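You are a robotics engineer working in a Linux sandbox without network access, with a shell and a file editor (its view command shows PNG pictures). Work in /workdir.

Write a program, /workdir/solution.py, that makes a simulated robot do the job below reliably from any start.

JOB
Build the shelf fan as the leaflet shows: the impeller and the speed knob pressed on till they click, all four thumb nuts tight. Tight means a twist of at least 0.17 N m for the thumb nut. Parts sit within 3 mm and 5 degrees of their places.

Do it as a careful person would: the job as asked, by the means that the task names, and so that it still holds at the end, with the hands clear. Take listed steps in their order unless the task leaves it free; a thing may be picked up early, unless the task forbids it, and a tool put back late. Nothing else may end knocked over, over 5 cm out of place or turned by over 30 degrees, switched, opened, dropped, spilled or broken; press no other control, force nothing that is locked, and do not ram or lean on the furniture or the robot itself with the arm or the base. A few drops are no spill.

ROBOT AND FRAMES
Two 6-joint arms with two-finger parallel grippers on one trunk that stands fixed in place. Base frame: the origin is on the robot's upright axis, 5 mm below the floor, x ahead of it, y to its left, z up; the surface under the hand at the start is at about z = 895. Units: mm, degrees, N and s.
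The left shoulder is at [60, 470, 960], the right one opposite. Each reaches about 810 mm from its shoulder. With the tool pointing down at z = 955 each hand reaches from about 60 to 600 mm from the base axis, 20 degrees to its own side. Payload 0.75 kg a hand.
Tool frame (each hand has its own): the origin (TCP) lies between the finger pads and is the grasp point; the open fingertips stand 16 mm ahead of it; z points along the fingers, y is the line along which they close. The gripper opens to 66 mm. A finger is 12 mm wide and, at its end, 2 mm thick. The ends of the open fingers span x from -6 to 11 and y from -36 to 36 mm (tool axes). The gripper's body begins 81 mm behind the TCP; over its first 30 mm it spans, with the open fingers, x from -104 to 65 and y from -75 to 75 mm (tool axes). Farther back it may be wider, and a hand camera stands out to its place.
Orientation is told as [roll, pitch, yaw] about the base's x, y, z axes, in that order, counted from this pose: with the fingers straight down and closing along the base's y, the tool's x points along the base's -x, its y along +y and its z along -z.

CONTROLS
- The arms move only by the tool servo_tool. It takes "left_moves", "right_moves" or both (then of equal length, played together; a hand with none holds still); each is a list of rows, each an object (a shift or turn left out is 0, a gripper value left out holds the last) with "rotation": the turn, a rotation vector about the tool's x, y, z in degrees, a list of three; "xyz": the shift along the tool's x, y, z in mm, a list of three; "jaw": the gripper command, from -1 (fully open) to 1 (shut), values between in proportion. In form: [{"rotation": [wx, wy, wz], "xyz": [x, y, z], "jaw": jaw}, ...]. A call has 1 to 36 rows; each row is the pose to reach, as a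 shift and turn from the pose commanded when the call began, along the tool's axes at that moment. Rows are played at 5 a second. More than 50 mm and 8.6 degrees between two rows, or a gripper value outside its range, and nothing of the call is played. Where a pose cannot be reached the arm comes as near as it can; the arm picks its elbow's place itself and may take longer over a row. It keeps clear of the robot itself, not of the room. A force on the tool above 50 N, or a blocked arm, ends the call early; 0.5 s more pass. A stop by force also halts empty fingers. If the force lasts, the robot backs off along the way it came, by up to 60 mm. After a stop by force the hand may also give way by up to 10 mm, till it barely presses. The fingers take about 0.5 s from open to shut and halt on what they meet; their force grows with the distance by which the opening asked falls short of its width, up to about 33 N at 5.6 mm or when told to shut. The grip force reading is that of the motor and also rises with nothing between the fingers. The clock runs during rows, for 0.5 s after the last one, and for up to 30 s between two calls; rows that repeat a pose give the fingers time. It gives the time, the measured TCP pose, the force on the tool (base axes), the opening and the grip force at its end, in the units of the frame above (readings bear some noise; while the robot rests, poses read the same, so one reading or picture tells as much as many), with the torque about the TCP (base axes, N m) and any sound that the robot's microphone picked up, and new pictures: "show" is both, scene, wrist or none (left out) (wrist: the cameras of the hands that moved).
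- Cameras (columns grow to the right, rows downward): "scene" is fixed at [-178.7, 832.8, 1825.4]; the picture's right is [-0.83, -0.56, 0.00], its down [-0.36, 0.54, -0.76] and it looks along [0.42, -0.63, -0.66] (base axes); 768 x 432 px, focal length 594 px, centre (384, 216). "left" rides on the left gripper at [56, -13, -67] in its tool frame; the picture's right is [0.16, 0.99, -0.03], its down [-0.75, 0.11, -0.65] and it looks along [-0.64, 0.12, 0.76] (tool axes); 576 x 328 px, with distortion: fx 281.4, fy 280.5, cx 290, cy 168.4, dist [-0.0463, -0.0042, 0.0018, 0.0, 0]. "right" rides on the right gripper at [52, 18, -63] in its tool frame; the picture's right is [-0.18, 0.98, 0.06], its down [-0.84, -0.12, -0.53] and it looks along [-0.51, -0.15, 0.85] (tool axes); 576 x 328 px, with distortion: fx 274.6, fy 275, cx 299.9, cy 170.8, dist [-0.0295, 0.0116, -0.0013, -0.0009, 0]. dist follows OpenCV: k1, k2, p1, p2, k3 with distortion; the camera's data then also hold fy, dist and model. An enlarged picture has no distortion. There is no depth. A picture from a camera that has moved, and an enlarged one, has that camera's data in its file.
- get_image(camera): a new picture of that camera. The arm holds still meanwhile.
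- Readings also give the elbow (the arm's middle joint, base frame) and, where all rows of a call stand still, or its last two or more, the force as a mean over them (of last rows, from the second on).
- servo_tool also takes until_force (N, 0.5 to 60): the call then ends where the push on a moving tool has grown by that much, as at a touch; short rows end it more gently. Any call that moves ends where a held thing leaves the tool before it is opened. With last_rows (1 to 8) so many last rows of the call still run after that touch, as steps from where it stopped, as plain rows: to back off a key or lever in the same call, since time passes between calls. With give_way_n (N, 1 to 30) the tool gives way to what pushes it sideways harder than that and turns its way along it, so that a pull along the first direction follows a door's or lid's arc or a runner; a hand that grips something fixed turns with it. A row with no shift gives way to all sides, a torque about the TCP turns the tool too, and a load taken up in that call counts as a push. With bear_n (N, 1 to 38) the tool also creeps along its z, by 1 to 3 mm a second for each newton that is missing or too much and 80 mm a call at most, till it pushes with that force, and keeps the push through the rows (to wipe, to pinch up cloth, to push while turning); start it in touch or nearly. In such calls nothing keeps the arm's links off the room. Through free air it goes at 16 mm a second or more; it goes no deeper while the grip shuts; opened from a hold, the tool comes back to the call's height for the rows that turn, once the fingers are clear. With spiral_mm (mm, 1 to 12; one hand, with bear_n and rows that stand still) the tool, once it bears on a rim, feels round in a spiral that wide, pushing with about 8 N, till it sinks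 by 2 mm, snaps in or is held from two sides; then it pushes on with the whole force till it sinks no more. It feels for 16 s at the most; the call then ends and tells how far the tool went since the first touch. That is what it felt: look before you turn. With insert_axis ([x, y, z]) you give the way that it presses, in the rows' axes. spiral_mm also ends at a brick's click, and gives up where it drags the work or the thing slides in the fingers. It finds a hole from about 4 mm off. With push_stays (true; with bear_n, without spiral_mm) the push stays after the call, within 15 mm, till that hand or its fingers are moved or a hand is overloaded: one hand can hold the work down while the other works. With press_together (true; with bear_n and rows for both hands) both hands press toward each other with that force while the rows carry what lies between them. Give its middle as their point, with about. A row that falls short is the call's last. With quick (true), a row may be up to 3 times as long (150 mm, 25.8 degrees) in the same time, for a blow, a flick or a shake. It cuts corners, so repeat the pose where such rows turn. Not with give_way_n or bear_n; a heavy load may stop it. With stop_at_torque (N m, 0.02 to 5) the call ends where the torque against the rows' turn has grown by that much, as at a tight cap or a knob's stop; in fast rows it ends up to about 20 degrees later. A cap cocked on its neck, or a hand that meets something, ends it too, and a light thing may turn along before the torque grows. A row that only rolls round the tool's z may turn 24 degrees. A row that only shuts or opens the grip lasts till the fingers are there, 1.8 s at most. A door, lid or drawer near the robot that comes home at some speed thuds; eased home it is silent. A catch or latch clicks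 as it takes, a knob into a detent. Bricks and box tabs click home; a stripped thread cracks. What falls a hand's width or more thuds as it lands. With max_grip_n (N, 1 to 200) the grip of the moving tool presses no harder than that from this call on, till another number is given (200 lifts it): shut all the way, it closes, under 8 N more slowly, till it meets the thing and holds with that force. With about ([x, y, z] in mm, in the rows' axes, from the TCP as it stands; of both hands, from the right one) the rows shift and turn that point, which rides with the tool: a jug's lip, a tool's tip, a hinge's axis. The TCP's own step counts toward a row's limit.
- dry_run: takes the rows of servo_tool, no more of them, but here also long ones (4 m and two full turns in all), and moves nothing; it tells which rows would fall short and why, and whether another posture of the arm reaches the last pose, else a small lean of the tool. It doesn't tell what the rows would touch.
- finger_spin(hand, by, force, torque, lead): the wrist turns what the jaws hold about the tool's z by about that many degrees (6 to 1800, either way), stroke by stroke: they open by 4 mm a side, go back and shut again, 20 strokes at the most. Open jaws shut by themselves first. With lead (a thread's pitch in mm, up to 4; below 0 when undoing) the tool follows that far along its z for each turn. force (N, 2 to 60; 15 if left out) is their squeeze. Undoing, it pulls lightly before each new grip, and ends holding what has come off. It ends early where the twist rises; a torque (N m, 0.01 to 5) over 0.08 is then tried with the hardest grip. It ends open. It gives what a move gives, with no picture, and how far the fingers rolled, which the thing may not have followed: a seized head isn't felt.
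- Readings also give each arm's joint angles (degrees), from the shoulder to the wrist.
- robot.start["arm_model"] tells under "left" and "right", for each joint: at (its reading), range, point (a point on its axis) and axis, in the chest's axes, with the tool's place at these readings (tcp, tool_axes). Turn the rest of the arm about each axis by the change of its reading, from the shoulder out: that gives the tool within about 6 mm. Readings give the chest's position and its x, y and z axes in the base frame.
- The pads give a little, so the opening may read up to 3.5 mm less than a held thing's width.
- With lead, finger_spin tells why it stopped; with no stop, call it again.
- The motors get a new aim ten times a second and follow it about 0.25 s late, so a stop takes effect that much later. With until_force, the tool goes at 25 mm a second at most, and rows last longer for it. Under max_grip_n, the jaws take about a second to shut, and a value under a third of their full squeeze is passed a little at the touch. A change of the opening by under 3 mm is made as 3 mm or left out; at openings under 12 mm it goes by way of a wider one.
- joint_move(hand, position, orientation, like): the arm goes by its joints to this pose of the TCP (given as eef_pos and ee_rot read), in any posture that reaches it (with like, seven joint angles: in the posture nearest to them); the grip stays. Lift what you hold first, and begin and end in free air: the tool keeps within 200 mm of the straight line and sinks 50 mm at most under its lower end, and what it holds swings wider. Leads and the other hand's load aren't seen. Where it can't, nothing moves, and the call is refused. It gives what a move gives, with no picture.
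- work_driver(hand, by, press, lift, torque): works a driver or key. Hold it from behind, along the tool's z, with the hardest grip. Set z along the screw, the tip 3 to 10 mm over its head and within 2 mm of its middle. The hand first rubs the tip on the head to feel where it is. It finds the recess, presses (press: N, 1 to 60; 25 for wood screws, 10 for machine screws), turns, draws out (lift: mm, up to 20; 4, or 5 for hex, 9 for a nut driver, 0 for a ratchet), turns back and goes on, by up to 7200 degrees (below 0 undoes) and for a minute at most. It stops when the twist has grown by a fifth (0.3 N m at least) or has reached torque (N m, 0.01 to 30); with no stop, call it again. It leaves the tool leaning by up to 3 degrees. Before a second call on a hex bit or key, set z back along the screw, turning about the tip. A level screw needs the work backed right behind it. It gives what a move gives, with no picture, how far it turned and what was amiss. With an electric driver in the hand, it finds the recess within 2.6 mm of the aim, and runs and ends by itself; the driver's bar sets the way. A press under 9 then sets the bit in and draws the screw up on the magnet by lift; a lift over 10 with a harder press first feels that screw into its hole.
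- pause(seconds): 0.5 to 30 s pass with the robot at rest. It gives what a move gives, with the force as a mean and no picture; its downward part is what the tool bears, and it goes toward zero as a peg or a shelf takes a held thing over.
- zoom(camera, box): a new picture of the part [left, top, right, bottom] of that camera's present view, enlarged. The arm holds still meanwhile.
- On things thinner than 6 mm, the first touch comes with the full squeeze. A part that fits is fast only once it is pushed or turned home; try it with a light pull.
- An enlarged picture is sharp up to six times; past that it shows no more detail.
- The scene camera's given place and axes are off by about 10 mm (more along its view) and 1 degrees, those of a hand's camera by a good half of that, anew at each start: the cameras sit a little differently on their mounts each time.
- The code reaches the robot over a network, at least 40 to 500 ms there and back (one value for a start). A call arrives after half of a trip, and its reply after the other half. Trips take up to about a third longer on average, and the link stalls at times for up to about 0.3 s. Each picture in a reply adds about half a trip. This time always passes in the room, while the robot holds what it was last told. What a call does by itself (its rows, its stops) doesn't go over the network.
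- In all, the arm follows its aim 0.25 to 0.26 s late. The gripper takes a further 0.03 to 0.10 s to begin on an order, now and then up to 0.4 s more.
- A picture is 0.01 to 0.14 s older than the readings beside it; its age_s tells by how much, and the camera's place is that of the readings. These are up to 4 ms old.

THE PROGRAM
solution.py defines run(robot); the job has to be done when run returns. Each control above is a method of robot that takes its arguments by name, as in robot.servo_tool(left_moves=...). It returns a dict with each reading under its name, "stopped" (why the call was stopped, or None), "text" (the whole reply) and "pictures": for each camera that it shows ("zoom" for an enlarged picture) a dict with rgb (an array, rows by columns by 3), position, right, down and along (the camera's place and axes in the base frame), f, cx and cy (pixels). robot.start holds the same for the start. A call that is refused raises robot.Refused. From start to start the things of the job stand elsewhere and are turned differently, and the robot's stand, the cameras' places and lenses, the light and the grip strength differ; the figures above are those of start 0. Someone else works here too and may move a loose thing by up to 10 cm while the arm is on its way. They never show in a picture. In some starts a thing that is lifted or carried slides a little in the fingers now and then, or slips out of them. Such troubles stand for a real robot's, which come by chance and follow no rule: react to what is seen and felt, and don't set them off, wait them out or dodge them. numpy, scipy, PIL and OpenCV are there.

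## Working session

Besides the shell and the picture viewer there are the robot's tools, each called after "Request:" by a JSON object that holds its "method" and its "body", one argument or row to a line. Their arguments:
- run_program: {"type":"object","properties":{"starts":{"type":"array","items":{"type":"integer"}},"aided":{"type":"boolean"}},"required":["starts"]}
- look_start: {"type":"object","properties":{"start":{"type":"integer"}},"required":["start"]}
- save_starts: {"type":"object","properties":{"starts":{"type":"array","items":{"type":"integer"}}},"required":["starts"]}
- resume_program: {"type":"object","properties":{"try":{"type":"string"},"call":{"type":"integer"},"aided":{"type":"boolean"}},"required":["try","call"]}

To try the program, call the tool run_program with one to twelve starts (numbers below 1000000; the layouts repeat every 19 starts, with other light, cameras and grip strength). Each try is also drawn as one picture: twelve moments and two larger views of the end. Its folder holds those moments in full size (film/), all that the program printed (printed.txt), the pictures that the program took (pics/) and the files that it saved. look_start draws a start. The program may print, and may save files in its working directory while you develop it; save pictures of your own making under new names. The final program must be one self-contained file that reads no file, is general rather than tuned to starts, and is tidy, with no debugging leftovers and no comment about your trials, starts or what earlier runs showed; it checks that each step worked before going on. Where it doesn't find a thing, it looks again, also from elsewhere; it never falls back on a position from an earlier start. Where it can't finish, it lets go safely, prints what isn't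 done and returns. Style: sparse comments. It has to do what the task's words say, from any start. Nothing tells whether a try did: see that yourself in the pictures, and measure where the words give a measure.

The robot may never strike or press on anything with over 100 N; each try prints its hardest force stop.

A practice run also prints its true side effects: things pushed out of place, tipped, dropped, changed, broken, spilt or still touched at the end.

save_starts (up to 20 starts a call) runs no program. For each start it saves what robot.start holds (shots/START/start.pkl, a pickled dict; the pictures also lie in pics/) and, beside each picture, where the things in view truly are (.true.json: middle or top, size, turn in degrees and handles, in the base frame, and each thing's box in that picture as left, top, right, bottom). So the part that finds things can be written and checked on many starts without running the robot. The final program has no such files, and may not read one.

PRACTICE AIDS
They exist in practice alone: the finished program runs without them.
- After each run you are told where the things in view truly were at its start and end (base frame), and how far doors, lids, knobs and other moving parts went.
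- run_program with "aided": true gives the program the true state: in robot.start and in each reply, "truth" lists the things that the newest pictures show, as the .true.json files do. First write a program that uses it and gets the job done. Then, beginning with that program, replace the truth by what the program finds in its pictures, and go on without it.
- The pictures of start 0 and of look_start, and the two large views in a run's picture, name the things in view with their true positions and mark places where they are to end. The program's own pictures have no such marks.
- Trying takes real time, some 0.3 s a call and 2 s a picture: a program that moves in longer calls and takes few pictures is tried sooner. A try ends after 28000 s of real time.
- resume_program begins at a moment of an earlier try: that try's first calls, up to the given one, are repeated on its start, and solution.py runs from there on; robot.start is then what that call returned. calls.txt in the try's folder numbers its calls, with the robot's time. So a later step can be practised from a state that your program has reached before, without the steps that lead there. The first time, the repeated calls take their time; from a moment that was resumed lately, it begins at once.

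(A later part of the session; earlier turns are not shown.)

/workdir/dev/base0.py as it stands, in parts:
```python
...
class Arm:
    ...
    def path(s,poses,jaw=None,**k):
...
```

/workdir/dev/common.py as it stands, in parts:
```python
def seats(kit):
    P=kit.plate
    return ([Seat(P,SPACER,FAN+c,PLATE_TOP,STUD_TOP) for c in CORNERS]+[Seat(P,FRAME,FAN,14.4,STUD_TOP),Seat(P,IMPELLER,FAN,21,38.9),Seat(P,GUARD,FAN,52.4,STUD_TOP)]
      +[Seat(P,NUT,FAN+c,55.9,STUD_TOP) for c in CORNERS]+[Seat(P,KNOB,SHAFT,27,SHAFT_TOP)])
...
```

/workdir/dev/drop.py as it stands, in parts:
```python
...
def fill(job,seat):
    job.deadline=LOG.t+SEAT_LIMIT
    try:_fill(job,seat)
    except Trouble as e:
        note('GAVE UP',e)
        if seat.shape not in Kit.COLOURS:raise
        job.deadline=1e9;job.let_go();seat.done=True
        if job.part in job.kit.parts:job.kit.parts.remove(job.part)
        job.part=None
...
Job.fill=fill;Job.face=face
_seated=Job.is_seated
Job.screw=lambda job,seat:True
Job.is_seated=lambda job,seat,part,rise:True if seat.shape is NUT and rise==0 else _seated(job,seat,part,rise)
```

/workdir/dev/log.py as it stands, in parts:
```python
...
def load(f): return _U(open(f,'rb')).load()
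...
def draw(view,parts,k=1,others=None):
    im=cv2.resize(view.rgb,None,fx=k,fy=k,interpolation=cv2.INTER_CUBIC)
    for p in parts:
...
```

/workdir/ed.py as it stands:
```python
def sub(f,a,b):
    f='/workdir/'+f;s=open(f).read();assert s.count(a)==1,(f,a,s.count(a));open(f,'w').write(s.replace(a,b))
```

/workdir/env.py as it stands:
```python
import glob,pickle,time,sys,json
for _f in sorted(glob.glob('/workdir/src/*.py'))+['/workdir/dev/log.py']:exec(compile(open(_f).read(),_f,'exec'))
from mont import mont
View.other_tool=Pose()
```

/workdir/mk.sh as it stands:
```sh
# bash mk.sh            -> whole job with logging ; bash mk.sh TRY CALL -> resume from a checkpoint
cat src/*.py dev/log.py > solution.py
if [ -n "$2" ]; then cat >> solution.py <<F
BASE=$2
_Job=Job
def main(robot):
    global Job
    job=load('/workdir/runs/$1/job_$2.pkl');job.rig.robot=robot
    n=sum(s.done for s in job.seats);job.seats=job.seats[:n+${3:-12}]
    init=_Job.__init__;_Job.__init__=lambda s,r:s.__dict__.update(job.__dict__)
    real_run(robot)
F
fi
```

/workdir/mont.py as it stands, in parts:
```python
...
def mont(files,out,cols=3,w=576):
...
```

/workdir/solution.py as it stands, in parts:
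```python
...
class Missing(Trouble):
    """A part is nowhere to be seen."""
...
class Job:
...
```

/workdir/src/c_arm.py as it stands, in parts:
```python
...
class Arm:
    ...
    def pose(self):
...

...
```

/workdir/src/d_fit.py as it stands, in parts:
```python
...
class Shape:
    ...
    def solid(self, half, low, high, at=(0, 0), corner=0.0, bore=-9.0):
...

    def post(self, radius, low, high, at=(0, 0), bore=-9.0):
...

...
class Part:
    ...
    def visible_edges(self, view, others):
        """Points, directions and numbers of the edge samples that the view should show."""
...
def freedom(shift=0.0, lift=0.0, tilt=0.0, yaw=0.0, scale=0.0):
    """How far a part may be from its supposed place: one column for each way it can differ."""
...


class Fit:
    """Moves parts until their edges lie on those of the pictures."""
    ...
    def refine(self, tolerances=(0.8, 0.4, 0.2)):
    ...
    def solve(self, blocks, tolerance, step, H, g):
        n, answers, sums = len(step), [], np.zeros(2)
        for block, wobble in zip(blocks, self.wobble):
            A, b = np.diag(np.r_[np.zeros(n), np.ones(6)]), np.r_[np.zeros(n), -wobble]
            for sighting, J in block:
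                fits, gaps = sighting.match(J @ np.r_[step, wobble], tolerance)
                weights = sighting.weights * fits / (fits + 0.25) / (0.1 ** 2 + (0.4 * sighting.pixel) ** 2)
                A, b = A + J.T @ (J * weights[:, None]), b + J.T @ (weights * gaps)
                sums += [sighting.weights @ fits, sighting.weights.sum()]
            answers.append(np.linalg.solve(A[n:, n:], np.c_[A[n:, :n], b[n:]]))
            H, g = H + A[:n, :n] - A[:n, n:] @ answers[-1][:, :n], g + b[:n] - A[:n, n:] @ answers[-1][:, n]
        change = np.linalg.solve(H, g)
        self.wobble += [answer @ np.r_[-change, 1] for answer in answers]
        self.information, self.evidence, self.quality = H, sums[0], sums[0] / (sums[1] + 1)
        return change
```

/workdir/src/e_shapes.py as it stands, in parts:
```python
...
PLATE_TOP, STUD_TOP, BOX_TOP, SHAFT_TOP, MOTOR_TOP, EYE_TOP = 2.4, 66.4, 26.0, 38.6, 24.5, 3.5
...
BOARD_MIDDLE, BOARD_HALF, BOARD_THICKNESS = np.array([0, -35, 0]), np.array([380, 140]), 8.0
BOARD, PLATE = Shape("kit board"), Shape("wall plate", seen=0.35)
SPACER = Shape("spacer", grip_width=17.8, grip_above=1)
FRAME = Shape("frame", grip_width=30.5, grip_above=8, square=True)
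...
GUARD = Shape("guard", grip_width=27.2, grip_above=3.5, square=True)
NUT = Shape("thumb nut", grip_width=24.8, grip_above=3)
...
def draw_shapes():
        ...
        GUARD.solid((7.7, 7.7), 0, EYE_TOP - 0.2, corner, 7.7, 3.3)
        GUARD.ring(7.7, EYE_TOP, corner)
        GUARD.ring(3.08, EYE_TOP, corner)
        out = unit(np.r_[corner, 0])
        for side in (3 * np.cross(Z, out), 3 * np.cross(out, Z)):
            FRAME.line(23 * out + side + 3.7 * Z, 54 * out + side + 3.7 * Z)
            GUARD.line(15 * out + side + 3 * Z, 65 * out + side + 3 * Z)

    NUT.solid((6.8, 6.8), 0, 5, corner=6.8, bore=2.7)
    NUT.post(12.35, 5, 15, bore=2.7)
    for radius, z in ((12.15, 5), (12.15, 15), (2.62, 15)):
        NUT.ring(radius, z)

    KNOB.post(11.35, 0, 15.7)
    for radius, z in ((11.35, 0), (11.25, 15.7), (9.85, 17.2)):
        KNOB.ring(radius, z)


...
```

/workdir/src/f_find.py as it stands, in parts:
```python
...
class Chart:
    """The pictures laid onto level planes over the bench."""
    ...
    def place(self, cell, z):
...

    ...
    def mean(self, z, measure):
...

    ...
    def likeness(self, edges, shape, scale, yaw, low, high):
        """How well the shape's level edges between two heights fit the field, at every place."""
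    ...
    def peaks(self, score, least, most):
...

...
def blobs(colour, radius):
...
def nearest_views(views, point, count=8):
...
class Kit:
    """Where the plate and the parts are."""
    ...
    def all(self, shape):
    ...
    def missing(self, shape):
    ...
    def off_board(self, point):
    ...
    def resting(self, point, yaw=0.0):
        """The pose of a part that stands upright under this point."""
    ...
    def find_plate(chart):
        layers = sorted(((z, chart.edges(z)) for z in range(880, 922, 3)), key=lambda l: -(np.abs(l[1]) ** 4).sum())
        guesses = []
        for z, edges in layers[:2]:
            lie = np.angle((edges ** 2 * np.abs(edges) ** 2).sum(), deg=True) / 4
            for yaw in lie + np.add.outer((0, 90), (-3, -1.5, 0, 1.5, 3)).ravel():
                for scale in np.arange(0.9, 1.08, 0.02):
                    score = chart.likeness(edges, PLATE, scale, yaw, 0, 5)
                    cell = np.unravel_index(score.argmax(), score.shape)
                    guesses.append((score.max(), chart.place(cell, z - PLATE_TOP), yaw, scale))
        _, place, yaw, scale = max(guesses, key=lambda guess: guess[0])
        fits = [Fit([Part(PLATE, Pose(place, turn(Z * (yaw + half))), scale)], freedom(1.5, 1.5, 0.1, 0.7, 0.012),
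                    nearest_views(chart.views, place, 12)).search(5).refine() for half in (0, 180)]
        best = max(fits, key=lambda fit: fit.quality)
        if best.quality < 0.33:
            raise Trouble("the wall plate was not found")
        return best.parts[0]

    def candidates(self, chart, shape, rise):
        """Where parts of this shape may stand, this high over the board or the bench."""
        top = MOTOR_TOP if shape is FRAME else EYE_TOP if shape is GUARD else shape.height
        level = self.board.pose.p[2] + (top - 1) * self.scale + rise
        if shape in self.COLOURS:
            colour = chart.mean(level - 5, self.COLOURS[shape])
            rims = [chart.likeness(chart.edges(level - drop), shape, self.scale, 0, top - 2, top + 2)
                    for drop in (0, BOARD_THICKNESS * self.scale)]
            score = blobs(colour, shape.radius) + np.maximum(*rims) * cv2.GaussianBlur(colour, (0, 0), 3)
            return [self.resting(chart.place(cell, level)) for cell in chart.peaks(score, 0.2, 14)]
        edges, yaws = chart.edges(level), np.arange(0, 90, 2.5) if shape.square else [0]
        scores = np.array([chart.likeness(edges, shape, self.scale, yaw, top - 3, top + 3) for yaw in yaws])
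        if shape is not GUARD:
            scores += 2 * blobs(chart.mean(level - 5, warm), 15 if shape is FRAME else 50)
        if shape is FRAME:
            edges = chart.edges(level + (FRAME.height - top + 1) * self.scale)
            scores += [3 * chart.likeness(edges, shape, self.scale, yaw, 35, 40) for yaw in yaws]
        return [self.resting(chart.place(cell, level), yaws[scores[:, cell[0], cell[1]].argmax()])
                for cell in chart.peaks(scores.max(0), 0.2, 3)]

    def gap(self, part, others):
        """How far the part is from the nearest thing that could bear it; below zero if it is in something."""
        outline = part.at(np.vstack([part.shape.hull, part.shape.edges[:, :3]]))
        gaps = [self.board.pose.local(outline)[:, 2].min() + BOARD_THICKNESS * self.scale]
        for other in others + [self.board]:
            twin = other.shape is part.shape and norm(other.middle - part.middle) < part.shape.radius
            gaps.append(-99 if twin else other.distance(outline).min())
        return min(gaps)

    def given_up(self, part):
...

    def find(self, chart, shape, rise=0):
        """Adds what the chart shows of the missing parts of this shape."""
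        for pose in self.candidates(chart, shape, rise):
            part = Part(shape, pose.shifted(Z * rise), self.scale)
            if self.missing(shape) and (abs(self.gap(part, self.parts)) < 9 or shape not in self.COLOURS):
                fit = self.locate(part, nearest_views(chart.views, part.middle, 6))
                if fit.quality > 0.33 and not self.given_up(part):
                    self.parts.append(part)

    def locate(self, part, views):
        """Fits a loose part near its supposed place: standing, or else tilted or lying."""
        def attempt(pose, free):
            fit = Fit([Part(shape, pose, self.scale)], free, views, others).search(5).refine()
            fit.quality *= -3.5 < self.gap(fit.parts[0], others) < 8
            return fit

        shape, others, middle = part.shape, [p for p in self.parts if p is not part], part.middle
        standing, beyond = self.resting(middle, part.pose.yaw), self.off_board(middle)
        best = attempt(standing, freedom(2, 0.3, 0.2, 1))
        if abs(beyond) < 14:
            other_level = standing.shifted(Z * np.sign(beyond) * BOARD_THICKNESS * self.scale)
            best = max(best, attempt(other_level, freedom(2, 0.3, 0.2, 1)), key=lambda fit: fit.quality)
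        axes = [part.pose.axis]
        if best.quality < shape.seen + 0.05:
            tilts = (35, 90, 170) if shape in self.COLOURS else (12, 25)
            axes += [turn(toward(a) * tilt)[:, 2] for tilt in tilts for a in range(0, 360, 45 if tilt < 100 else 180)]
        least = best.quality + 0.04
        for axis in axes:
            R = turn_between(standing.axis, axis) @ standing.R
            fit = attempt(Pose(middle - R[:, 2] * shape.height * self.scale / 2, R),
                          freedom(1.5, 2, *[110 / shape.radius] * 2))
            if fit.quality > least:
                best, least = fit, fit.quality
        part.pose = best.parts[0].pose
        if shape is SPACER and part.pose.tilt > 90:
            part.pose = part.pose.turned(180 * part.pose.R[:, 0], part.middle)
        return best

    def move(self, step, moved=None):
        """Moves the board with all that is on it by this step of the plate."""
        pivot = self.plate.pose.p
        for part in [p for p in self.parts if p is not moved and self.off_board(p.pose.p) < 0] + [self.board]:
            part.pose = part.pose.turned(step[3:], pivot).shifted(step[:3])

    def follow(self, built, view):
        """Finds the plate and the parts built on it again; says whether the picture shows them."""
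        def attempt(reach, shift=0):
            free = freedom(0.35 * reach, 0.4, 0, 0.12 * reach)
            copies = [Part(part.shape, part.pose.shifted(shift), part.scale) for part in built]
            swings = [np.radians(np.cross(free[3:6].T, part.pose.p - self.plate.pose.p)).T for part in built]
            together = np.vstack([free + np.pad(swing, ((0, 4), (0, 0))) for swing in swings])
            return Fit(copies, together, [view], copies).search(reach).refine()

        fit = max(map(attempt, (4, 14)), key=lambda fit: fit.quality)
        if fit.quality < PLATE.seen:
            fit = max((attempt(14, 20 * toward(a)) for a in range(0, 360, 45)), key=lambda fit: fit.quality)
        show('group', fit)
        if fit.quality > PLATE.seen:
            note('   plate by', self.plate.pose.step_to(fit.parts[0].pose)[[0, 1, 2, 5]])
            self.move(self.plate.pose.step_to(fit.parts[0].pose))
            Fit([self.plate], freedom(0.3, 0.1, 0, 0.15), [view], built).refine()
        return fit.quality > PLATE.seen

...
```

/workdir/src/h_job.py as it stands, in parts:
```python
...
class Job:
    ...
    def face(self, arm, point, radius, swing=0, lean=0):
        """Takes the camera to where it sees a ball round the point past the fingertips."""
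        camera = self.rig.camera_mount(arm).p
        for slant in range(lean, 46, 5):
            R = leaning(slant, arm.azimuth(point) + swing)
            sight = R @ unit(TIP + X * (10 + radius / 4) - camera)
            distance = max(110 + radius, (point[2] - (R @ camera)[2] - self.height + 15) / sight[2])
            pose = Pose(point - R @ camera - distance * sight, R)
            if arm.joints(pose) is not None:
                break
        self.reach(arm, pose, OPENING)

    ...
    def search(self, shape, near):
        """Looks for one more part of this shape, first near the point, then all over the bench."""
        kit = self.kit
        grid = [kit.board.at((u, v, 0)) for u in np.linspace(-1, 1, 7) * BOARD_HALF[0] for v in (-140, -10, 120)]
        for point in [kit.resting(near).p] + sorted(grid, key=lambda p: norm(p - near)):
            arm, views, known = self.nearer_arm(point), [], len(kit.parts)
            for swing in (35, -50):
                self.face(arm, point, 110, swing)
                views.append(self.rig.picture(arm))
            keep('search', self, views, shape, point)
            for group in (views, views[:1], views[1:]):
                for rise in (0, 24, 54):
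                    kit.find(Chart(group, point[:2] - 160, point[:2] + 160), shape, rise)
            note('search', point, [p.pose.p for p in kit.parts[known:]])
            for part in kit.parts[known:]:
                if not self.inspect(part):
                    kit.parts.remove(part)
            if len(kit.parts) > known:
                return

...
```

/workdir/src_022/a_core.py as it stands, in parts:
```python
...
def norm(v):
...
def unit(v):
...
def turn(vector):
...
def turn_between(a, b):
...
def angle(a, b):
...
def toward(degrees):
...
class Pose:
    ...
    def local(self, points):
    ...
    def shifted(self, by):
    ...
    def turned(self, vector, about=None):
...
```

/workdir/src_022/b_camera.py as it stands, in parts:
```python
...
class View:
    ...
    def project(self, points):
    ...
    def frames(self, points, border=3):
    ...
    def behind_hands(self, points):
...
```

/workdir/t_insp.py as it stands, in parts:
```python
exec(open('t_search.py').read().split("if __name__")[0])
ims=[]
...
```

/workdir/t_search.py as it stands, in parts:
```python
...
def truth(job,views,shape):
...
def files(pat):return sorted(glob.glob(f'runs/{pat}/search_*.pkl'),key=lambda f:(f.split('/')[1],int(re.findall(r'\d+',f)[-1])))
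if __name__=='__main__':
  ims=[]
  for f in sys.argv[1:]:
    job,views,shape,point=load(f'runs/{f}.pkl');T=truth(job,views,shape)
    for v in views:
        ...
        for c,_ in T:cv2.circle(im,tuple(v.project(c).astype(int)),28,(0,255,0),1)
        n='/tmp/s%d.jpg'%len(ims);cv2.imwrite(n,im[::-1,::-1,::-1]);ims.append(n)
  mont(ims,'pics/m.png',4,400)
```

View /workdir/pics/m.png

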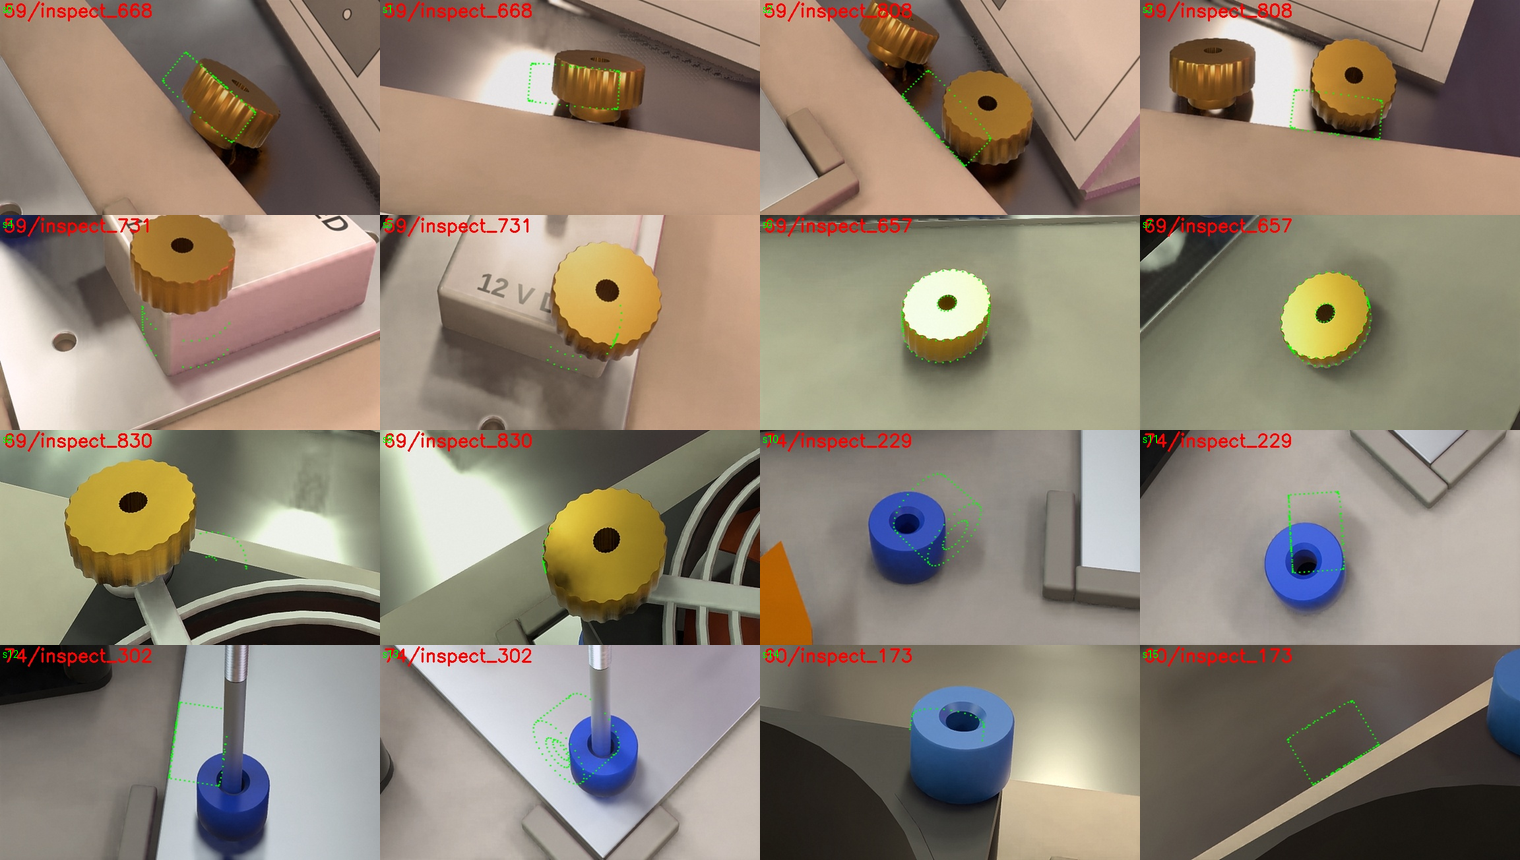

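```bash
cd /workdir && cp -r src src_023 && cat > /tmp/e.py <<'E'
import sys;sys.path.insert(0,'/workdir')
from ed import sub
f='src/f_find.py'
s=open('/workdir/'+f).read()
a=s.index('    def candidates(');b=s.index('    def gap(')
s=s[:a]+'''    def candidates(self, chart, shape, rise):
        """Scores and parts of this shape that may stand this high over the board."""
        top = MOTOR_TOP if shape is FRAME else EYE_TOP if shape is GUARD else shape.height
        foot = self.board.pose.p[2] + rise * self.scale
        level = foot + (top - 1) * self.scale
        edges, yaws = chart.edges(level), np.arange(0, 90, 2.5) if shape.square else [0]
        scores = np.array([chart.likeness(edges, shape, self.scale, yaw, top - 3, top + 3) for yaw in yaws])
        if shape in self.COLOURS:
            colour = chart.mean(level - 5, self.COLOURS[shape])
            scores = blobs(colour, shape.radius) + scores * cv2.GaussianBlur(colour, (0, 0), 3)
        elif shape is not GUARD:
            scores += 2 * blobs(chart.mean(level - 5, warm), 15 if shape is FRAME else 50)
        if shape is FRAME:
            edges = chart.edges(foot + FRAME.height * self.scale)
            scores += [3 * chart.likeness(edges, shape, self.scale, yaw, 35, 40) for yaw in yaws]
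        return [(scores[:, i, j].max(),
                 Part(shape, Pose(chart.place((i, j), foot), turn(Z * yaws[scores[:, i, j].argmax()])), self.scale))
                for i, j in chart.peaks(scores.max(0), 0.2, 14 if shape in self.COLOURS else 3)]

'''+s[b:]
a=s.index('    def find(self');b=s.index('        shape, others, middle = part.shape')
s=s[:a]+'''    def find(self, chart, shape, highest=0):
        """Adds what the chart shows of the missing parts of this shape."""
        guesses = [g for rise in np.arange(-BOARD_THICKNESS, highest + 1, 4) for g in self.candidates(chart, shape, rise)]
        tried = []
        for _, part in sorted(guesses, key=lambda guess: -guess[0]):
            if not self.missing(shape) or len(tried) > 12:
                break
            if (all(norm(part.middle - place) > 7 for place in tried)
                    and (abs(self.gap(part, self.parts) - 1) < 6 or shape not in self.COLOURS)):
                tried.append(part.middle)
                fit = self.locate(part, nearest_views(chart.views, part.middle, 6))
                if fit.quality > 0.33 and not self.given_up(part):
                    self.parts.append(part)

    def colour_share(self, part, views, others):
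        """How much of a small part the pictures show in its colour."""
        shares = [0.0]
        for view in views:
            inside = 0.3 * part.middle + 0.7 * part.visible_edges(view, others)[0]
            x, y = np.clip(view.project(inside).round().astype(int), 0, view.size - 1).T
            shares += list(self.COLOURS[part.shape](view.rgb[y, x].astype(float)))
        return np.mean(shares)

    def locate(self, part, views):
        """Fits a loose part near its supposed place: standing, or else tilted or lying."""
        def attempt(pose, free):
            copy = Part(shape, pose, self.scale)
            fit = Fit([copy], free, views, others).search(5).refine()
            fit.quality *= (-3.5 < self.gap(copy, others) < 8) * min(1, fit.evidence / 10)
            if shape in self.COLOURS:
                fit.quality *= min(1, 0.4 + 1.2 * self.colour_share(copy, views, others))
            return fit

'''+s[b:]
open('/workdir/'+f,'w').write(s)
sub('src/d_fit.py',"self.wobble += [answer @ np.r_[-change, 1] for answer in answers]","self.wobble += np.reshape(answers, (-1, 6, n + 1)) @ np.r_[-change, 1]")
sub('src/h_job.py',"TIP + X * (10 + radius / 4) - camera","TIP + X * max(0, 20 - radius / 5) - camera")
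sub('src/h_job.py',"""            for group in (views, views[:1], views[1:]):
                for rise in (0, 24, 54):
                    kit.find(Chart(group, point[:2] - 160, point[:2] + 160), shape, rise)
""","""            kit.find(Chart(views, point[:2] - 160, point[:2] + 160), shape, 72)
""")
sub('src/h_job.py',"for swing in (35, -50):","for swing in (50, 0, -50):")
E
python /tmp/e.py && cat t_find.py && cat > t_s2.py <<'E'
exec(open('t_search.py').read().split("if __name__")[0])
for f in files(sys.argv[1]):
    job,views,shape,point=load(f);kit=job.kit;T=truth(job,views,shape);n=len(kit.parts);t0=time.time()
    vis=[sum(v.frames(c) and not v.behind_hands(c) for v in views) for c,_ in T]
    if not any(vis) and hash(f)%6:continue
    kit.find(Chart(views,point[:2]-160,point[:2]+160),shape,72)
    print(f[14:-4],shape.name[-6:],'%.0fs'%(time.time()-t0),'true',[(int(v),round(t),round(kit.board.pose.local(c)[2])) for v,(c,t) in zip(vis,T)],'found',[(round(min([norm(p.middle-c) for c,_ in T]+[999])),round(p.pose.tilt)) for p in kit.parts[n:]],flush=True)
E
(python t_s2.py '023_start[5-6][09]' > /tmp/a.txt 2>&1 & python t_s2.py '023_start74' > /tmp/b.txt 2>&1; wait); cat /tmp/a.txt /tmp/b.txt
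```

```text
exec(open('env.py').read())
_l=Kit.locate
def loc(k,p,v):
    f=_l(k,p,v);p.q=(f.quality,f.evidence);return f
Kit.locate=loc
for f in sys.argv[1:]:
    D=load(f);t=time.time();c=Chart(D['views']);kit=Kit(c);t1=time.time()
    for s in Kit.CONTENTS:kit.find(c,s)
    tp=[t for t in D['T'] if t['name']=='wall plate'][0];M=kit.plate.pose*Pose(tp['centre'][:2]+tp['foot_top_z'][:1],turn(Z*tp['yaw'])).inverse()
    out=[]
    for p in kit.parts[1:]:
        e=min(norm(M(t['centre'])-p.middle) for t in D['T'] if t['name'].endswith(p.shape.name));(e>3.5 or p.pose.tilt>3 or p.q[0]<.45) and out.append('%s %.2f/%d%s'%(p.shape.name[-3:],*p.q,(' ERR%.0f'%e if e>3.5 else '')+(' T%.0f'%p.pose.tilt if p.pose.tilt>3 else '')))
    print(f[3:-4],'%.3f %.0f+%.0fs'%(kit.scale*210/tp['size'][0],t1-t,time.time()-t1),', '.join(out),'MISSING',[s.name for s in Kit.CONTENTS if kit.missing(s)])
59/search_100 spacer 2s true [(1, 0, 9)] found [(24, 89)]
59/search_273 spacer 2s true [(1, 180, 9), (2, 0, 6)] found [(3, 0), (22, 9)]
59/search_363 spacer 6s true [(0, 0, 5), (1, 180, 9)] found [(71, 5), (101, 44)]
59/search_549 peller 1s true [(2, 0, 15)] found [(3, 0)]
59/search_664 mb nut 3s true [(1, 40, 3)] found [(9, 48)]
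59/search_672 mb nut 6s true [(1, 40, 3)] found [(86, 39)]
59/search_680 mb nut 2s true [(1, 40, 3)] found [(3, 42)]
59/search_743 mb nut 2s true [(2, 0, 34)] found [(3, 5)]
59/search_804 mb nut 4s true [(1, 0, 1)] found [(3, 0)]
59/search_859 mb nut 1s true [(2, 0, 1)] found [(135, 24)]
59/search_867 mb nut 6s true [(1, 0, 1)] found []
59/search_875 mb nut 0s true [(1, 0, 1)] found [(3, 0)]
59/search_900 mb nut 1s true [(1, 114, 15)] found [(2, 35)]
60/search_145 spacer 0s true [(1, 0, 4)] found [(2, 0)]
60/search_169 spacer 1s true [(2, 0, 40)] found [(2, 1)]
60/search_177 spacer 1s true [(2, 0, 40)] found [(1, 1)]
60/search_185 spacer 1s true [(2, 0, 40)] found [(2, 1)]
60/search_194 spacer 6s true [(1, 0, 40)] found []
60/search_199 spacer 1s true [(2, 0, 40)] found [(1, 1)]
60/search_208 spacer 1s true [(2, 0, 40)] found [(1, 1)]
60/search_217 spacer 1s true [(0, 0, 40)] found [(221, 2)]
60/search_229 spacer 1s true [(1, 0, 40)] found [(298, 15)]
60/search_233 spacer 1s true [(1, 0, 39)] found [(221, 1)]
60/search_237 spacer 0s true [(1, 0, 40)] found []
60/search_253 spacer 1s true [(1, 0, 40)] found [(1, 3)]
60/search_261 spacer 1s true [(2, 0, 40)] found [(225, 34)]
60/search_265 spacer 1s true [(2, 0, 40)] found [(2, 1)]
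60/search_273 spacer 1s true [(2, 0, 40)] found [(1, 1)]
60/search_283 spacer 0s true [(1, 0, 40)] found []
60/search_288 spacer 3s true [(2, 0, 40)] found [(1, 0)]
60/search_298 spacer 3s true [(1, 0, 40)] found []
60/search_306 spacer 1s true [(1, 0, 40)] found [(148, 33)]
60/search_329 spacer 1s true [(1, 0, 40), (2, 0, 40)] found [(3, 2)]
60/search_333 spacer 1s true [(0, 0, 40), (2, 0, 40)] found [(3, 3)]
60/search_341 spacer 1s true [(2, 0, 40), (1, 0, 40)] found [(2, 1)]
60/search_349 spacer 1s true [(1, 0, 40), (1, 0, 40)] found [(3, 2)]
60/search_357 spacer 1s true [(2, 0, 40), (2, 0, 40)] found [(3, 2)]
60/search_361 spacer 1s true [(1, 0, 39), (1, 0, 39)] found [(7, 2)]
60/search_365 spacer 1s true [(2, 0, 40), (0, 0, 40)] found [(1, 1)]
60/search_373 spacer 1s true [(1, 0, 40), (1, 0, 40)] found [(4, 1)]
60/search_381 spacer 0s true [(1, 0, 40), (1, 0, 40)] found []
60/search_390 spacer 1s true [(2, 0, 40), (1, 0, 40)] found [(1, 0)]
60/search_400 spacer 5s true [(1, 0, 40)] found [(139, 4)]
60/search_487 frame 22s true [(2, 0, 17)] found []
69/search_76 spacer 0s true [(1, 180, 8)] found [(2, 0)]
69/search_97 spacer 0s true [(2, 0, 0)] found [(2, 0)]
69/search_163 spacer 0s true [(1, 0, 6)] found [(2, 0)]
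69/search_570 mb nut 0s true [(2, 0, 7)] found [(0, 0)]
69/search_653 mb nut 1s true [(1, 0, 8)] found [(1, 0)]
69/search_721 mb nut 1s true [(1, 180, 7)] found [(6, 6)]
69/search_826 mb nut 1s true [(0, 0, 8)] found [(184, 36)]
69/search_842 mb nut 0s true [(1, 0, 8)] found [(2, 0)]
69/search_920 d knob 1s true [(1, 0, 7)] found [(187, 73)]
74/search_77 spacer 0s true [(1, 180, 7)] found [(3, 0)]
74/search_98 spacer 0s true [(2, 0, 0)] found [(4, 0)]
74/search_174 spacer 0s true [(1, 0, 9)] found [(3, 0)]
74/search_233 spacer 0s true [(2, 0, 6)] found [(1, 0)]
74/search_298 spacer 2s true [(2, 179, 43)] found [(1, 2)]
74/search_306 spacer 2s true [(2, 179, 43)] found [(2, 2)]
74/search_314 spacer 3s true [(1, 179, 43)] found [(3, 2)]
74/search_323 spacer 3s true [(2, 179, 43)] found [(3, 1)]
74/search_332 spacer 3s true [(2, 179, 43)] found [(3, 3)]
74/search_354 spacer 6s true [(2, 179, 43)] found [(78, 65)]
74/search_363 spacer 3s true [(1, 179, 43)] found [(83, 40)]
74/search_368 spacer 2s true [(1, 179, 43)] found [(75, 41)]
```

```bash
cd /workdir && cat > t_s3.py <<'E'
exec(open('t_search.py').read().split("if __name__")[0])
_l=Kit.locate
def loc(k,p,v):
    f=_l(k,p,v);p.q=(f.quality,f.evidence,k.colour_share(p,v,k.parts) if p.shape in k.COLOURS else 0);p.v=v;return f
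Kit.locate=loc
ims=[]
for f in sys.argv[1:]:
    job,views,shape,point=load(f'runs/{f}.pkl');kit=job.kit;n=len(kit.parts)
    kit.find(Chart(views,point[:2]-160,point[:2]+160),shape,72)
    for p in kit.parts[n:]:
        print(f,'%.2f %.0f %.2f'%p.q,len(p.v));v=p.v[0]
        im=draw(v,[p],3,kit.parts)[::-1,::-1];u=(v.project(p.middle)*3).astype(int);im=np.pad(im,((150,150),(150,150),(0,0)))[u[1]:u[1]+300,u[0]:u[0]+300]
        im=np.ascontiguousarray(im[::-1,::-1,::-1]);cv2.putText(im,f[9:],(5,25),0,0.7,(0,0,255),2)
        m='/tmp/s%d.jpg'%len(ims);cv2.imwrite(m,im);ims.append(m)
mont(ims,'pics/m.png',5,240)
E
python t_s3.py 023_start59/search_{100,363,859,900} 023_start60/search_{229,261} 023_start69/search_{826,920} 023_start74/search_354
```

```text
023_start59/search_100 0.44 11 0.59 1
023_start59/search_363 0.36 17 0.71 2
023_start59/search_363 0.38 18 0.91 2
023_start59/search_859 0.42 9 0.99 1
023_start59/search_900 0.44 9 0.99 1
023_start60/search_229 0.49 21 0.93 2
023_start60/search_261 0.43 10 0.88 1
023_start69/search_826 0.37 9 0.89 1
023_start69/search_920 0.35 9 0.80 2
023_start74/search_354 0.43 18 0.94 2
```

View /workdir/pics/m.png

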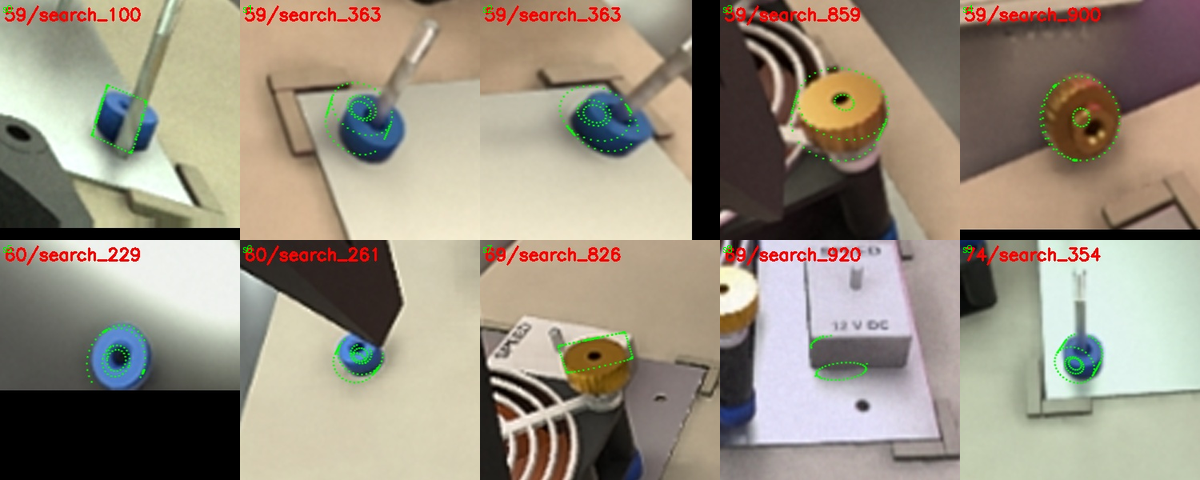

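```bash
cd /workdir && cat > /tmp/e.py <<'E'
import sys;sys.path.insert(0,'/workdir')
from ed import sub
f='src/f_find.py'
sub(f,'''        """How much of a small part the pictures show in its colour."""
        shares = [0.0]
        for view in views:
            inside = 0.3 * part.middle + 0.7 * part.visible_edges(view, others)[0]
            x, y = np.clip(view.project(inside).round().astype(int), 0, view.size - 1).T
            shares += list(self.COLOURS[part.shape](view.rgb[y, x].astype(float)))
''','''        """How much of a small part is seen in its colour, where no other part of its kind explains that."""
        shares = [0.0]
        for view in views:
            inside = 0.3 * part.middle + 0.7 * part.visible_edges(view, others)[0]
            x, y = np.clip(view.project(inside).round().astype(int), 0, view.size - 1).T
            share = self.COLOURS[part.shape](view.rgb[y, x].astype(float))
            for twin in (other for other in others if other.shape is part.shape):
                share *= norm(np.cross(unit(inside - view.pose.p), twin.middle - view.pose.p)) > twin.shape.radius + 1
            shares += list(share)
''')
sub('src/e_shapes.py',"NUT.solid((6.8, 6.8), 0, 5, corner=6.8, bore=2.7)","NUT.post(6.8, 0, 5, bore=2.7)")
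sub('src/e_shapes.py',"((12.15, 5), (12.15, 15), (2.62, 15))","((2.62, 0), (6.8, 0), (12.15, 5), (12.15, 15), (2.62, 15))")
E
python /tmp/e.py; cat > /tmp/t.py <<'E'
exec(open('t_search.py').read().split("if __name__")[0])
ims=[]
for f in sys.argv[1:]:
    job,views,part,point=load(f'runs/{f}.pkl');kit=job.kit;kit.parts.remove(part);kit.failures=[];n=len(kit.parts)
    kit.find(Chart(views,point[:2]-60,point[:2]+60),part.shape,72)
    for p in kit.parts[n:]:
      fit=kit.locate(p,views);print(f,fit.quality,fit.evidence,p.pose.tilt)
    for v in views:
        im=draw(v,kit.parts[n:],2,job.kit.parts);m='/tmp/s%d.jpg'%len(ims);cv2.imwrite(m,im[:,250:-250,::-1]);ims.append(m)
mont(ims,'pics/m.png',4,380)
E
python /tmp/t.py 023_start59/inspect_{904,668}
```

```text
023_start59/inspect_904 0.4666868145966565 19.025201268944596 66.40726065734054
023_start59/inspect_668 0.604493245660928 31.36698496437907 40.92336427597886
```

View /workdir/pics/m.png

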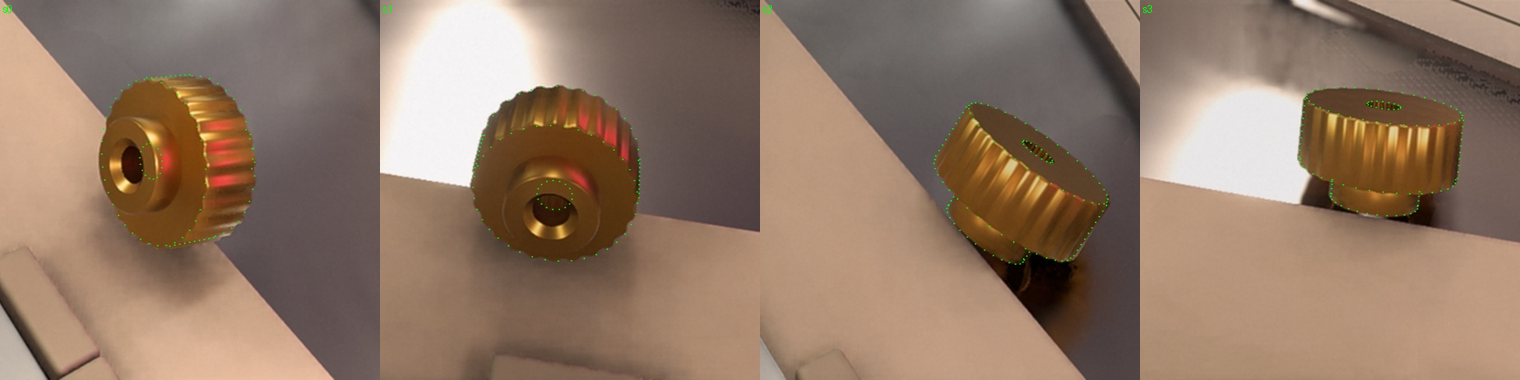

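```bash
cd /workdir && cat > /tmp/e.py <<'E'
import sys;sys.path.insert(0,'/workdir')
from ed import sub
f='src/f_find.py'
s=open('/workdir/'+f).read()
a=s.index('    def locate(');b=s.index('    def move(self, step, moved')
s=s[:a]+'''    def locate(self, part, views):
        """Fits a loose part near its supposed place: standing, or else tilted, lying or upside down."""
        def attempt(pose, free, reach=5):
            copy = Part(shape, pose, self.scale)
            fit = Fit([copy], free, views, others).search(reach).refine()
            fit.quality *= (-3.5 < self.gap(copy, others) < 8) * min(1, fit.evidence / 10)
            if small:
                fit.quality *= min(1, 0.4 + 1.2 * self.colour_share(copy, views, others))
            return fit

        def leant(axis):
            R = turn_between(part.pose.axis, axis) @ part.pose.R
            return Pose(middle - R[:, 2] * shape.height * self.scale / 2, R)

        def end_for_end(pose):
            return pose.turned(180 * pose.R[:, 0], pose(Z * self.scale * np.mean(shape.solids[-1][-2:])))

        shape, others, middle = part.shape, [p for p in self.parts if p is not part], part.middle
        small, loose = shape in self.COLOURS, freedom(1.5, 2, *[110 / shape.radius] * 2)
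        standing, beyond = self.resting(middle, part.pose.yaw), self.off_board(middle)
        steps = [0, np.sign(beyond) * BOARD_THICKNESS * self.scale][:1 + (abs(beyond) < 14)]
        upright = finest(attempt(standing.shifted(Z * step), freedom(2, 0.3, 0.2, 1)) for step in steps)
        fits = [attempt(part.pose, loose)]
        if upright.quality < shape.seen + 0.05 and small:
            tilts = [toward(a) * tilt for tilt in (35, 90) for a in range(0, 360, 45)]
            fits += [attempt(leant(axis), loose) for axis in [Z, -Z] + [turn(tilt)[:, 2] for tilt in tilts]]
        elif upright.quality < shape.seen + 0.05:
            tilts = [0 * Z] + [toward(a) * tilt for tilt in (14, 30) for a in range(0, 360, 45)]
            fits += [attempt(leant(turn(tilt)[:, 2]), freedom(4, 5, 5, 4), 16) for tilt in tilts]
        pose = finest(fits).parts[0].pose
        best = finest(fits + [attempt(end_for_end(pose) if small else pose, loose)])
        best = best if best.quality > upright.quality + 0.04 else upright
        pose = best.parts[0].pose
        part.pose = end_for_end(pose) if shape is SPACER and pose.tilt > 90 else pose
        return best

'''+s[b:]
open('/workdir/'+f,'w').write(s)
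sub(f,"fit = max(map(attempt, (4, 14)), key=lambda fit: fit.quality)","fit = finest(map(attempt, (4, 14)))")
sub(f,"fit = max((attempt(14, 20 * toward(a)) for a in range(0, 360, 45)), key=lambda fit: fit.quality)","fit = finest(attempt(14, 20 * toward(a)) for a in range(0, 360, 45))")
sub(f,"""        fits = [Fit([Part(PLATE, Pose(place, turn(Z * (yaw + half))), scale)], freedom(1.5, 1.5, 0.1, 0.7, 0.012),
                    nearest_views(chart.views, place, 12)).search(5).refine() for half in (0, 180)]
        best = max(fits, key=lambda fit: fit.quality)
""","""        best = finest(Fit([Part(PLATE, Pose(place, turn(Z * (yaw + half))), scale)], freedom(1.5, 1.5, 0.1, 0.7, 0.012),
                          nearest_views(chart.views, place, 12)).search(5).refine() for half in (0, 180))
""")
sub('src/d_fit.py',"""        return change
""","""        return change


def finest(fits):
    return max(fits, key=lambda fit: fit.quality)
""")
sub('src/e_shapes.py',"((2.62, 0), (6.8, 0),","((4, 0), (6.6, 0), (2.7, 1.2),")
sub('src/e_shapes.py',"NUT.post(6.8, 0, 5, bore=2.7)","NUT.post(6.8, 0, 5, bore=4)")
sub('src/e_shapes.py',"((11.35, 0), (11.25","((3.3, 0), (11.35, 0), (11.25")
E
python /tmp/e.py; python /tmp/t.py 023_start59/inspect_{904,668,731,808} 023_start69/inspect_657;  ls sv | tr '\n' ' '; (python t_find.py $(ls sv/*.pkl | head -7) > /tmp/a.txt 2>&1 & python t_find.py $(ls sv/*.pkl | tail -n +8 | head -7) > /tmp/b.txt 2>&1; wait); cat /tmp/a.txt /tmp/b.txt
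```

```text
023_start59/inspect_668 0.5965797093974499 30.618124884111772 40.96896699454338
023_start59/inspect_731 0.6578736250401828 25.997319644829062 1.044601082531896
023_start59/inspect_808 0.641113055440126 25.789633336331782 0.499159063588833
023_start69/inspect_657 0.6100243163854784 25.90825572943802 0.34444273600754477
0.pkl 18.pkl 19.pkl 20.pkl 21.pkl 22.pkl 23.pkl 24.pkl 25.pkl 26.pkl 27.pkl 28.pkl 5.pkl 7.pkl 0 1.001 9+31s cer 0.60/73 T29 MISSING []
18 0.994 10+34s cer 0.38/55 MISSING ['spacer']
19 1.001 9+28s ler 0.44/49, cer 0.52/64 T33 MISSING []
20 0.996 8+27s cer 0.61/23 ERR4 MISSING []
21 0.999 8+28s  MISSING []
22 1.000 10+28s  MISSING []
23 1.004 10+22s cer 0.67/34 ERR5, cer 0.56/14 ERR4 MISSING []
24 0.995 9+38s cer 0.44/46 T89 MISSING []
25 0.999 9+29s cer 0.45/33 MISSING []
26 1.001 9+25s  MISSING []
27 0.997 8+22s  MISSING []
28 0.995 8+30s  MISSING []
5 0.995 8+47s cer 0.38/35 T88 MISSING []
7 1.001 8+18s  MISSING []
```

```bash
cd /workdir && grep -n "def finest\|def end_for_end\|def colour_share" src/*.py && cat > /tmp/t2.py <<'E'
exec(open('t_search.py').read().split("if __name__")[0])
job,views,part,point=load('runs/023_start59/inspect_904.pkl');kit=job.kit
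others=[p for p in kit.parts if p is not part]
c=Part(NUT,part.pose,part.scale);f=Fit([c],freedom(1,1,3,3),views,others).search(3).refine();print(f.quality,f.evidence,c.pose.tilt,kit.gap(c,others),kit.colour_share(c,views,others))
f=kit.locate(part,views);print(f.quality,part.pose.tilt,part.middle)
kit.parts.remove(part)
ch=Chart(views,point[:2]-60,point[:2]+60)
G=[g for rise in np.arange(-8,73,4) for g in kit.candidates(ch,NUT,rise)]
for s,p in sorted(G,key=lambda g:-g[0])[:8]:print(round(s,2),p.middle-part.middle,round(kit.gap(p,kit.parts),1))
E
python /tmp/t2.py
```

```text
src/d_fit.py:225:def finest(fits):
src/f_find.py:175:    def colour_share(self, part, views, others):
src/f_find.py:201:        def end_for_end(pose):
0.5535239084132105 39.0376004122748 114.3435930260216 0.33596092547960377 0.9929645048374913
0.5518728436733692 114.36779969674669 [ 559.62 -193.96  916.04]
0.79 [ 1.3  -0.48 -6.03] 0.9
0.77 [ 2.8  -0.48 -2.15] 4.8
0.73 [-3.2  -0.48  1.73] 8.6
0.72 [ 2.8   1.02 -9.91] -3.0
0.68 [  4.3    1.02 -13.79] -2.1
0.64 [-3.2  -0.48  5.61] 12.5
0.56 [-6.2  -0.48  9.49] 16.3
0.47 [-7.7  -4.98 13.36] 17.8
```

```bash
cd /workdir && cat > t_loc.py <<'E'
exec(open('t_search.py').read().split("if __name__")[0])
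rng=np.random.default_rng(0)
for f in sys.argv[1:]:
    job,views,part,point=load(f'runs/{f}.pkl');kit=job.kit
    if f.endswith('668'):
        kit.parts.remove(part);kit.failures=[];kit.find(Chart(views,point[:2]-60,point[:2]+60),part.shape,72);part=kit.parts[-1]
    q=kit.locate(part,views).quality;good=part.pose;m=part.middle;out=[];t=time.time()
    for i in range(8):
        part.pose=Pose(m+rng.normal(size=3)*[2.5,2.5,4]-Z*part.shape.height/2)
        fit=kit.locate(part,views);a=angle(part.pose.axis,good.axis)
        out.append('%.2f/%.0f/%.0f'%(fit.quality,norm(part.middle-m),min(a,180-a) if part.shape is SPACER else a))
    print(f[9:],'%.2f'%q,round(good.tilt),*out,'%.1fs'%((time.time()-t)/8),flush=True)
E
L() { (python t_loc.py 023_start59/inspect_{179,668} & python t_loc.py 023_start59/inspect_{183,904}; wait); }; L
cat > /tmp/e.py <<'E'
import sys;sys.path.insert(0,'/workdir')
from ed import sub
f='src/f_find.py'
s=open('/workdir/'+f).read()
a=s.index('        fits = [attempt(part.pose, loose)]');b=s.index('        best = best if best.quality')
s=s[:a]+'''        fits = [attempt(part.pose, loose)]
        if upright.quality < shape.seen + 0.05:
            tilts = [0 * Z] + [toward(a) * tilt for tilt in ((40, 85) if small else (14, 30)) for a in range(0, 360, 45)]
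            wide = (freedom(2.5, 3.5, 13, 13), 8) if small else (freedom(4, 5, 5, 4), 16)
            fits += [attempt(leant(turn(tilt)[:, 2]), *wide) for tilt in tilts]
        for fit in sorted(fits, key=lambda fit: -fit.quality)[:3]:
            pose = fit.parts[0].pose
            fits += [attempt(pose, loose) for pose in (pose, end_for_end(pose))[:1 + small]]
        best = finest(fits)
'''+s[b:]
open('/workdir/'+f,'w').write(s)
sub(f,"fit.quality *= (-3.5 < self.gap(copy, others) < 8) * min(1, fit.evidence / 10)","fit.quality *= min(1 if -3.5 < self.gap(copy, others) < 8 else 0.4, fit.evidence / 10)")
E
python /tmp/e.py; L
```

```text
59/inspect_179 0.65 90 0.65/0/0 0.65/0/0 0.66/0/0 0.65/0/0 0.16/2/77 0.66/0/0 0.65/0/0 0.65/0/0 2.7s
59/inspect_183 0.67 90 0.67/0/0 0.67/0/0 0.67/0/0 0.67/0/0 0.18/2/81 0.67/0/0 0.67/0/0 0.66/0/0 2.7s
59/inspect_904 0.55 114 0.33/5/131 0.30/3/138 0.30/4/102 0.55/0/0 0.55/0/0 0.30/3/141 0.55/0/0 0.55/0/0 3.1s
59/inspect_668 0.60 41 0.61/0/0 0.61/0/0 0.60/0/0 0.60/0/0 0.59/0/0 0.30/4/87 0.61/0/0 0.60/0/0 2.9s
59/inspect_183 0.67 90 0.67/0/0 0.67/0/0 0.67/0/0 0.67/0/0 0.67/0/0 0.67/0/0 0.67/0/0 0.67/0/0 3.5s
59/inspect_179 0.65 90 0.65/0/0 0.65/0/0 0.66/0/0 0.66/0/0 0.66/0/0 0.65/0/0 0.66/0/0 0.65/0/0 3.4s
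59/inspect_904 0.55 114 0.55/0/0 0.32/4/123 0.36/5/128 0.55/0/0 0.55/0/0 0.55/0/0 0.55/0/0 0.55/0/0 4.1s
59/inspect_668 0.61 41 0.60/0/0 0.61/0/0 0.62/0/0 0.60/0/0 0.60/0/0 0.62/0/0 0.60/0/0 0.61/0/0 3.8s
```

```bash
cd /workdir && cat > /tmp/e.py <<'E'
import sys;sys.path.insert(0,'/workdir')
from ed import sub
f='src/f_find.py'
sub(f,"""            wide = (freedom(2.5, 3.5, 13, 13), 8) if small else (freedom(4, 5, 5, 4), 16)
""","")
sub(f,"""        standing, beyond = self""","""        wide = (freedom(2.5, 3.5, 13, 13), 8) if small else (freedom(4, 5, 5, 4), 16)
        standing, beyond = self""")
sub(f,"""            fits += [attempt(pose, loose) for pose in (pose, end_for_end(pose))[:1 + small]]
""","""            fits += [attempt(pose, loose), attempt(end_for_end(pose) if small else pose, *wide)]
""")
sub('dev/drop.py',"""_seated=Job.is_seated
Job.screw=lambda job,seat:True
Job.is_seated=lambda job,seat,part,rise:True if seat.shape is NUT and rise==0 else _seated(job,seat,part,rise)
""","")
sub('dev/drop.py',"    job.deadline=LOG.t+SEAT_LIMIT\n","    job.deadline=LOG.t+SEAT_LIMIT\n    if job.seats.index(seat)>=globals().get('LAST',12):raise Missing('enough')\n")
E
python /tmp/e.py; (python t_loc.py 023_start59/inspect_668 & python t_loc.py 023_start59/inspect_904; wait); bash mk.sh; cat dev/drop.py >> solution.py; echo "WANT={'frame':2,'impeller':2,'guard':2};SEAT_LIMIT=500;LIMIT=2300;LAST=7" >> solution.py; python -m py_compile solution.py
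```

```text
59/inspect_904 0.55 114 0.55/0/0 0.55/0/0 0.55/0/0 0.31/3/143 0.26/5/88 0.35/5/128 0.55/0/0 0.55/0/0 4.0s
59/inspect_668 0.61 41 0.60/0/0 0.60/0/0 0.61/0/0 0.61/0/0 0.62/0/0 0.62/0/0 0.61/0/0 0.61/0/0 3.7s
```

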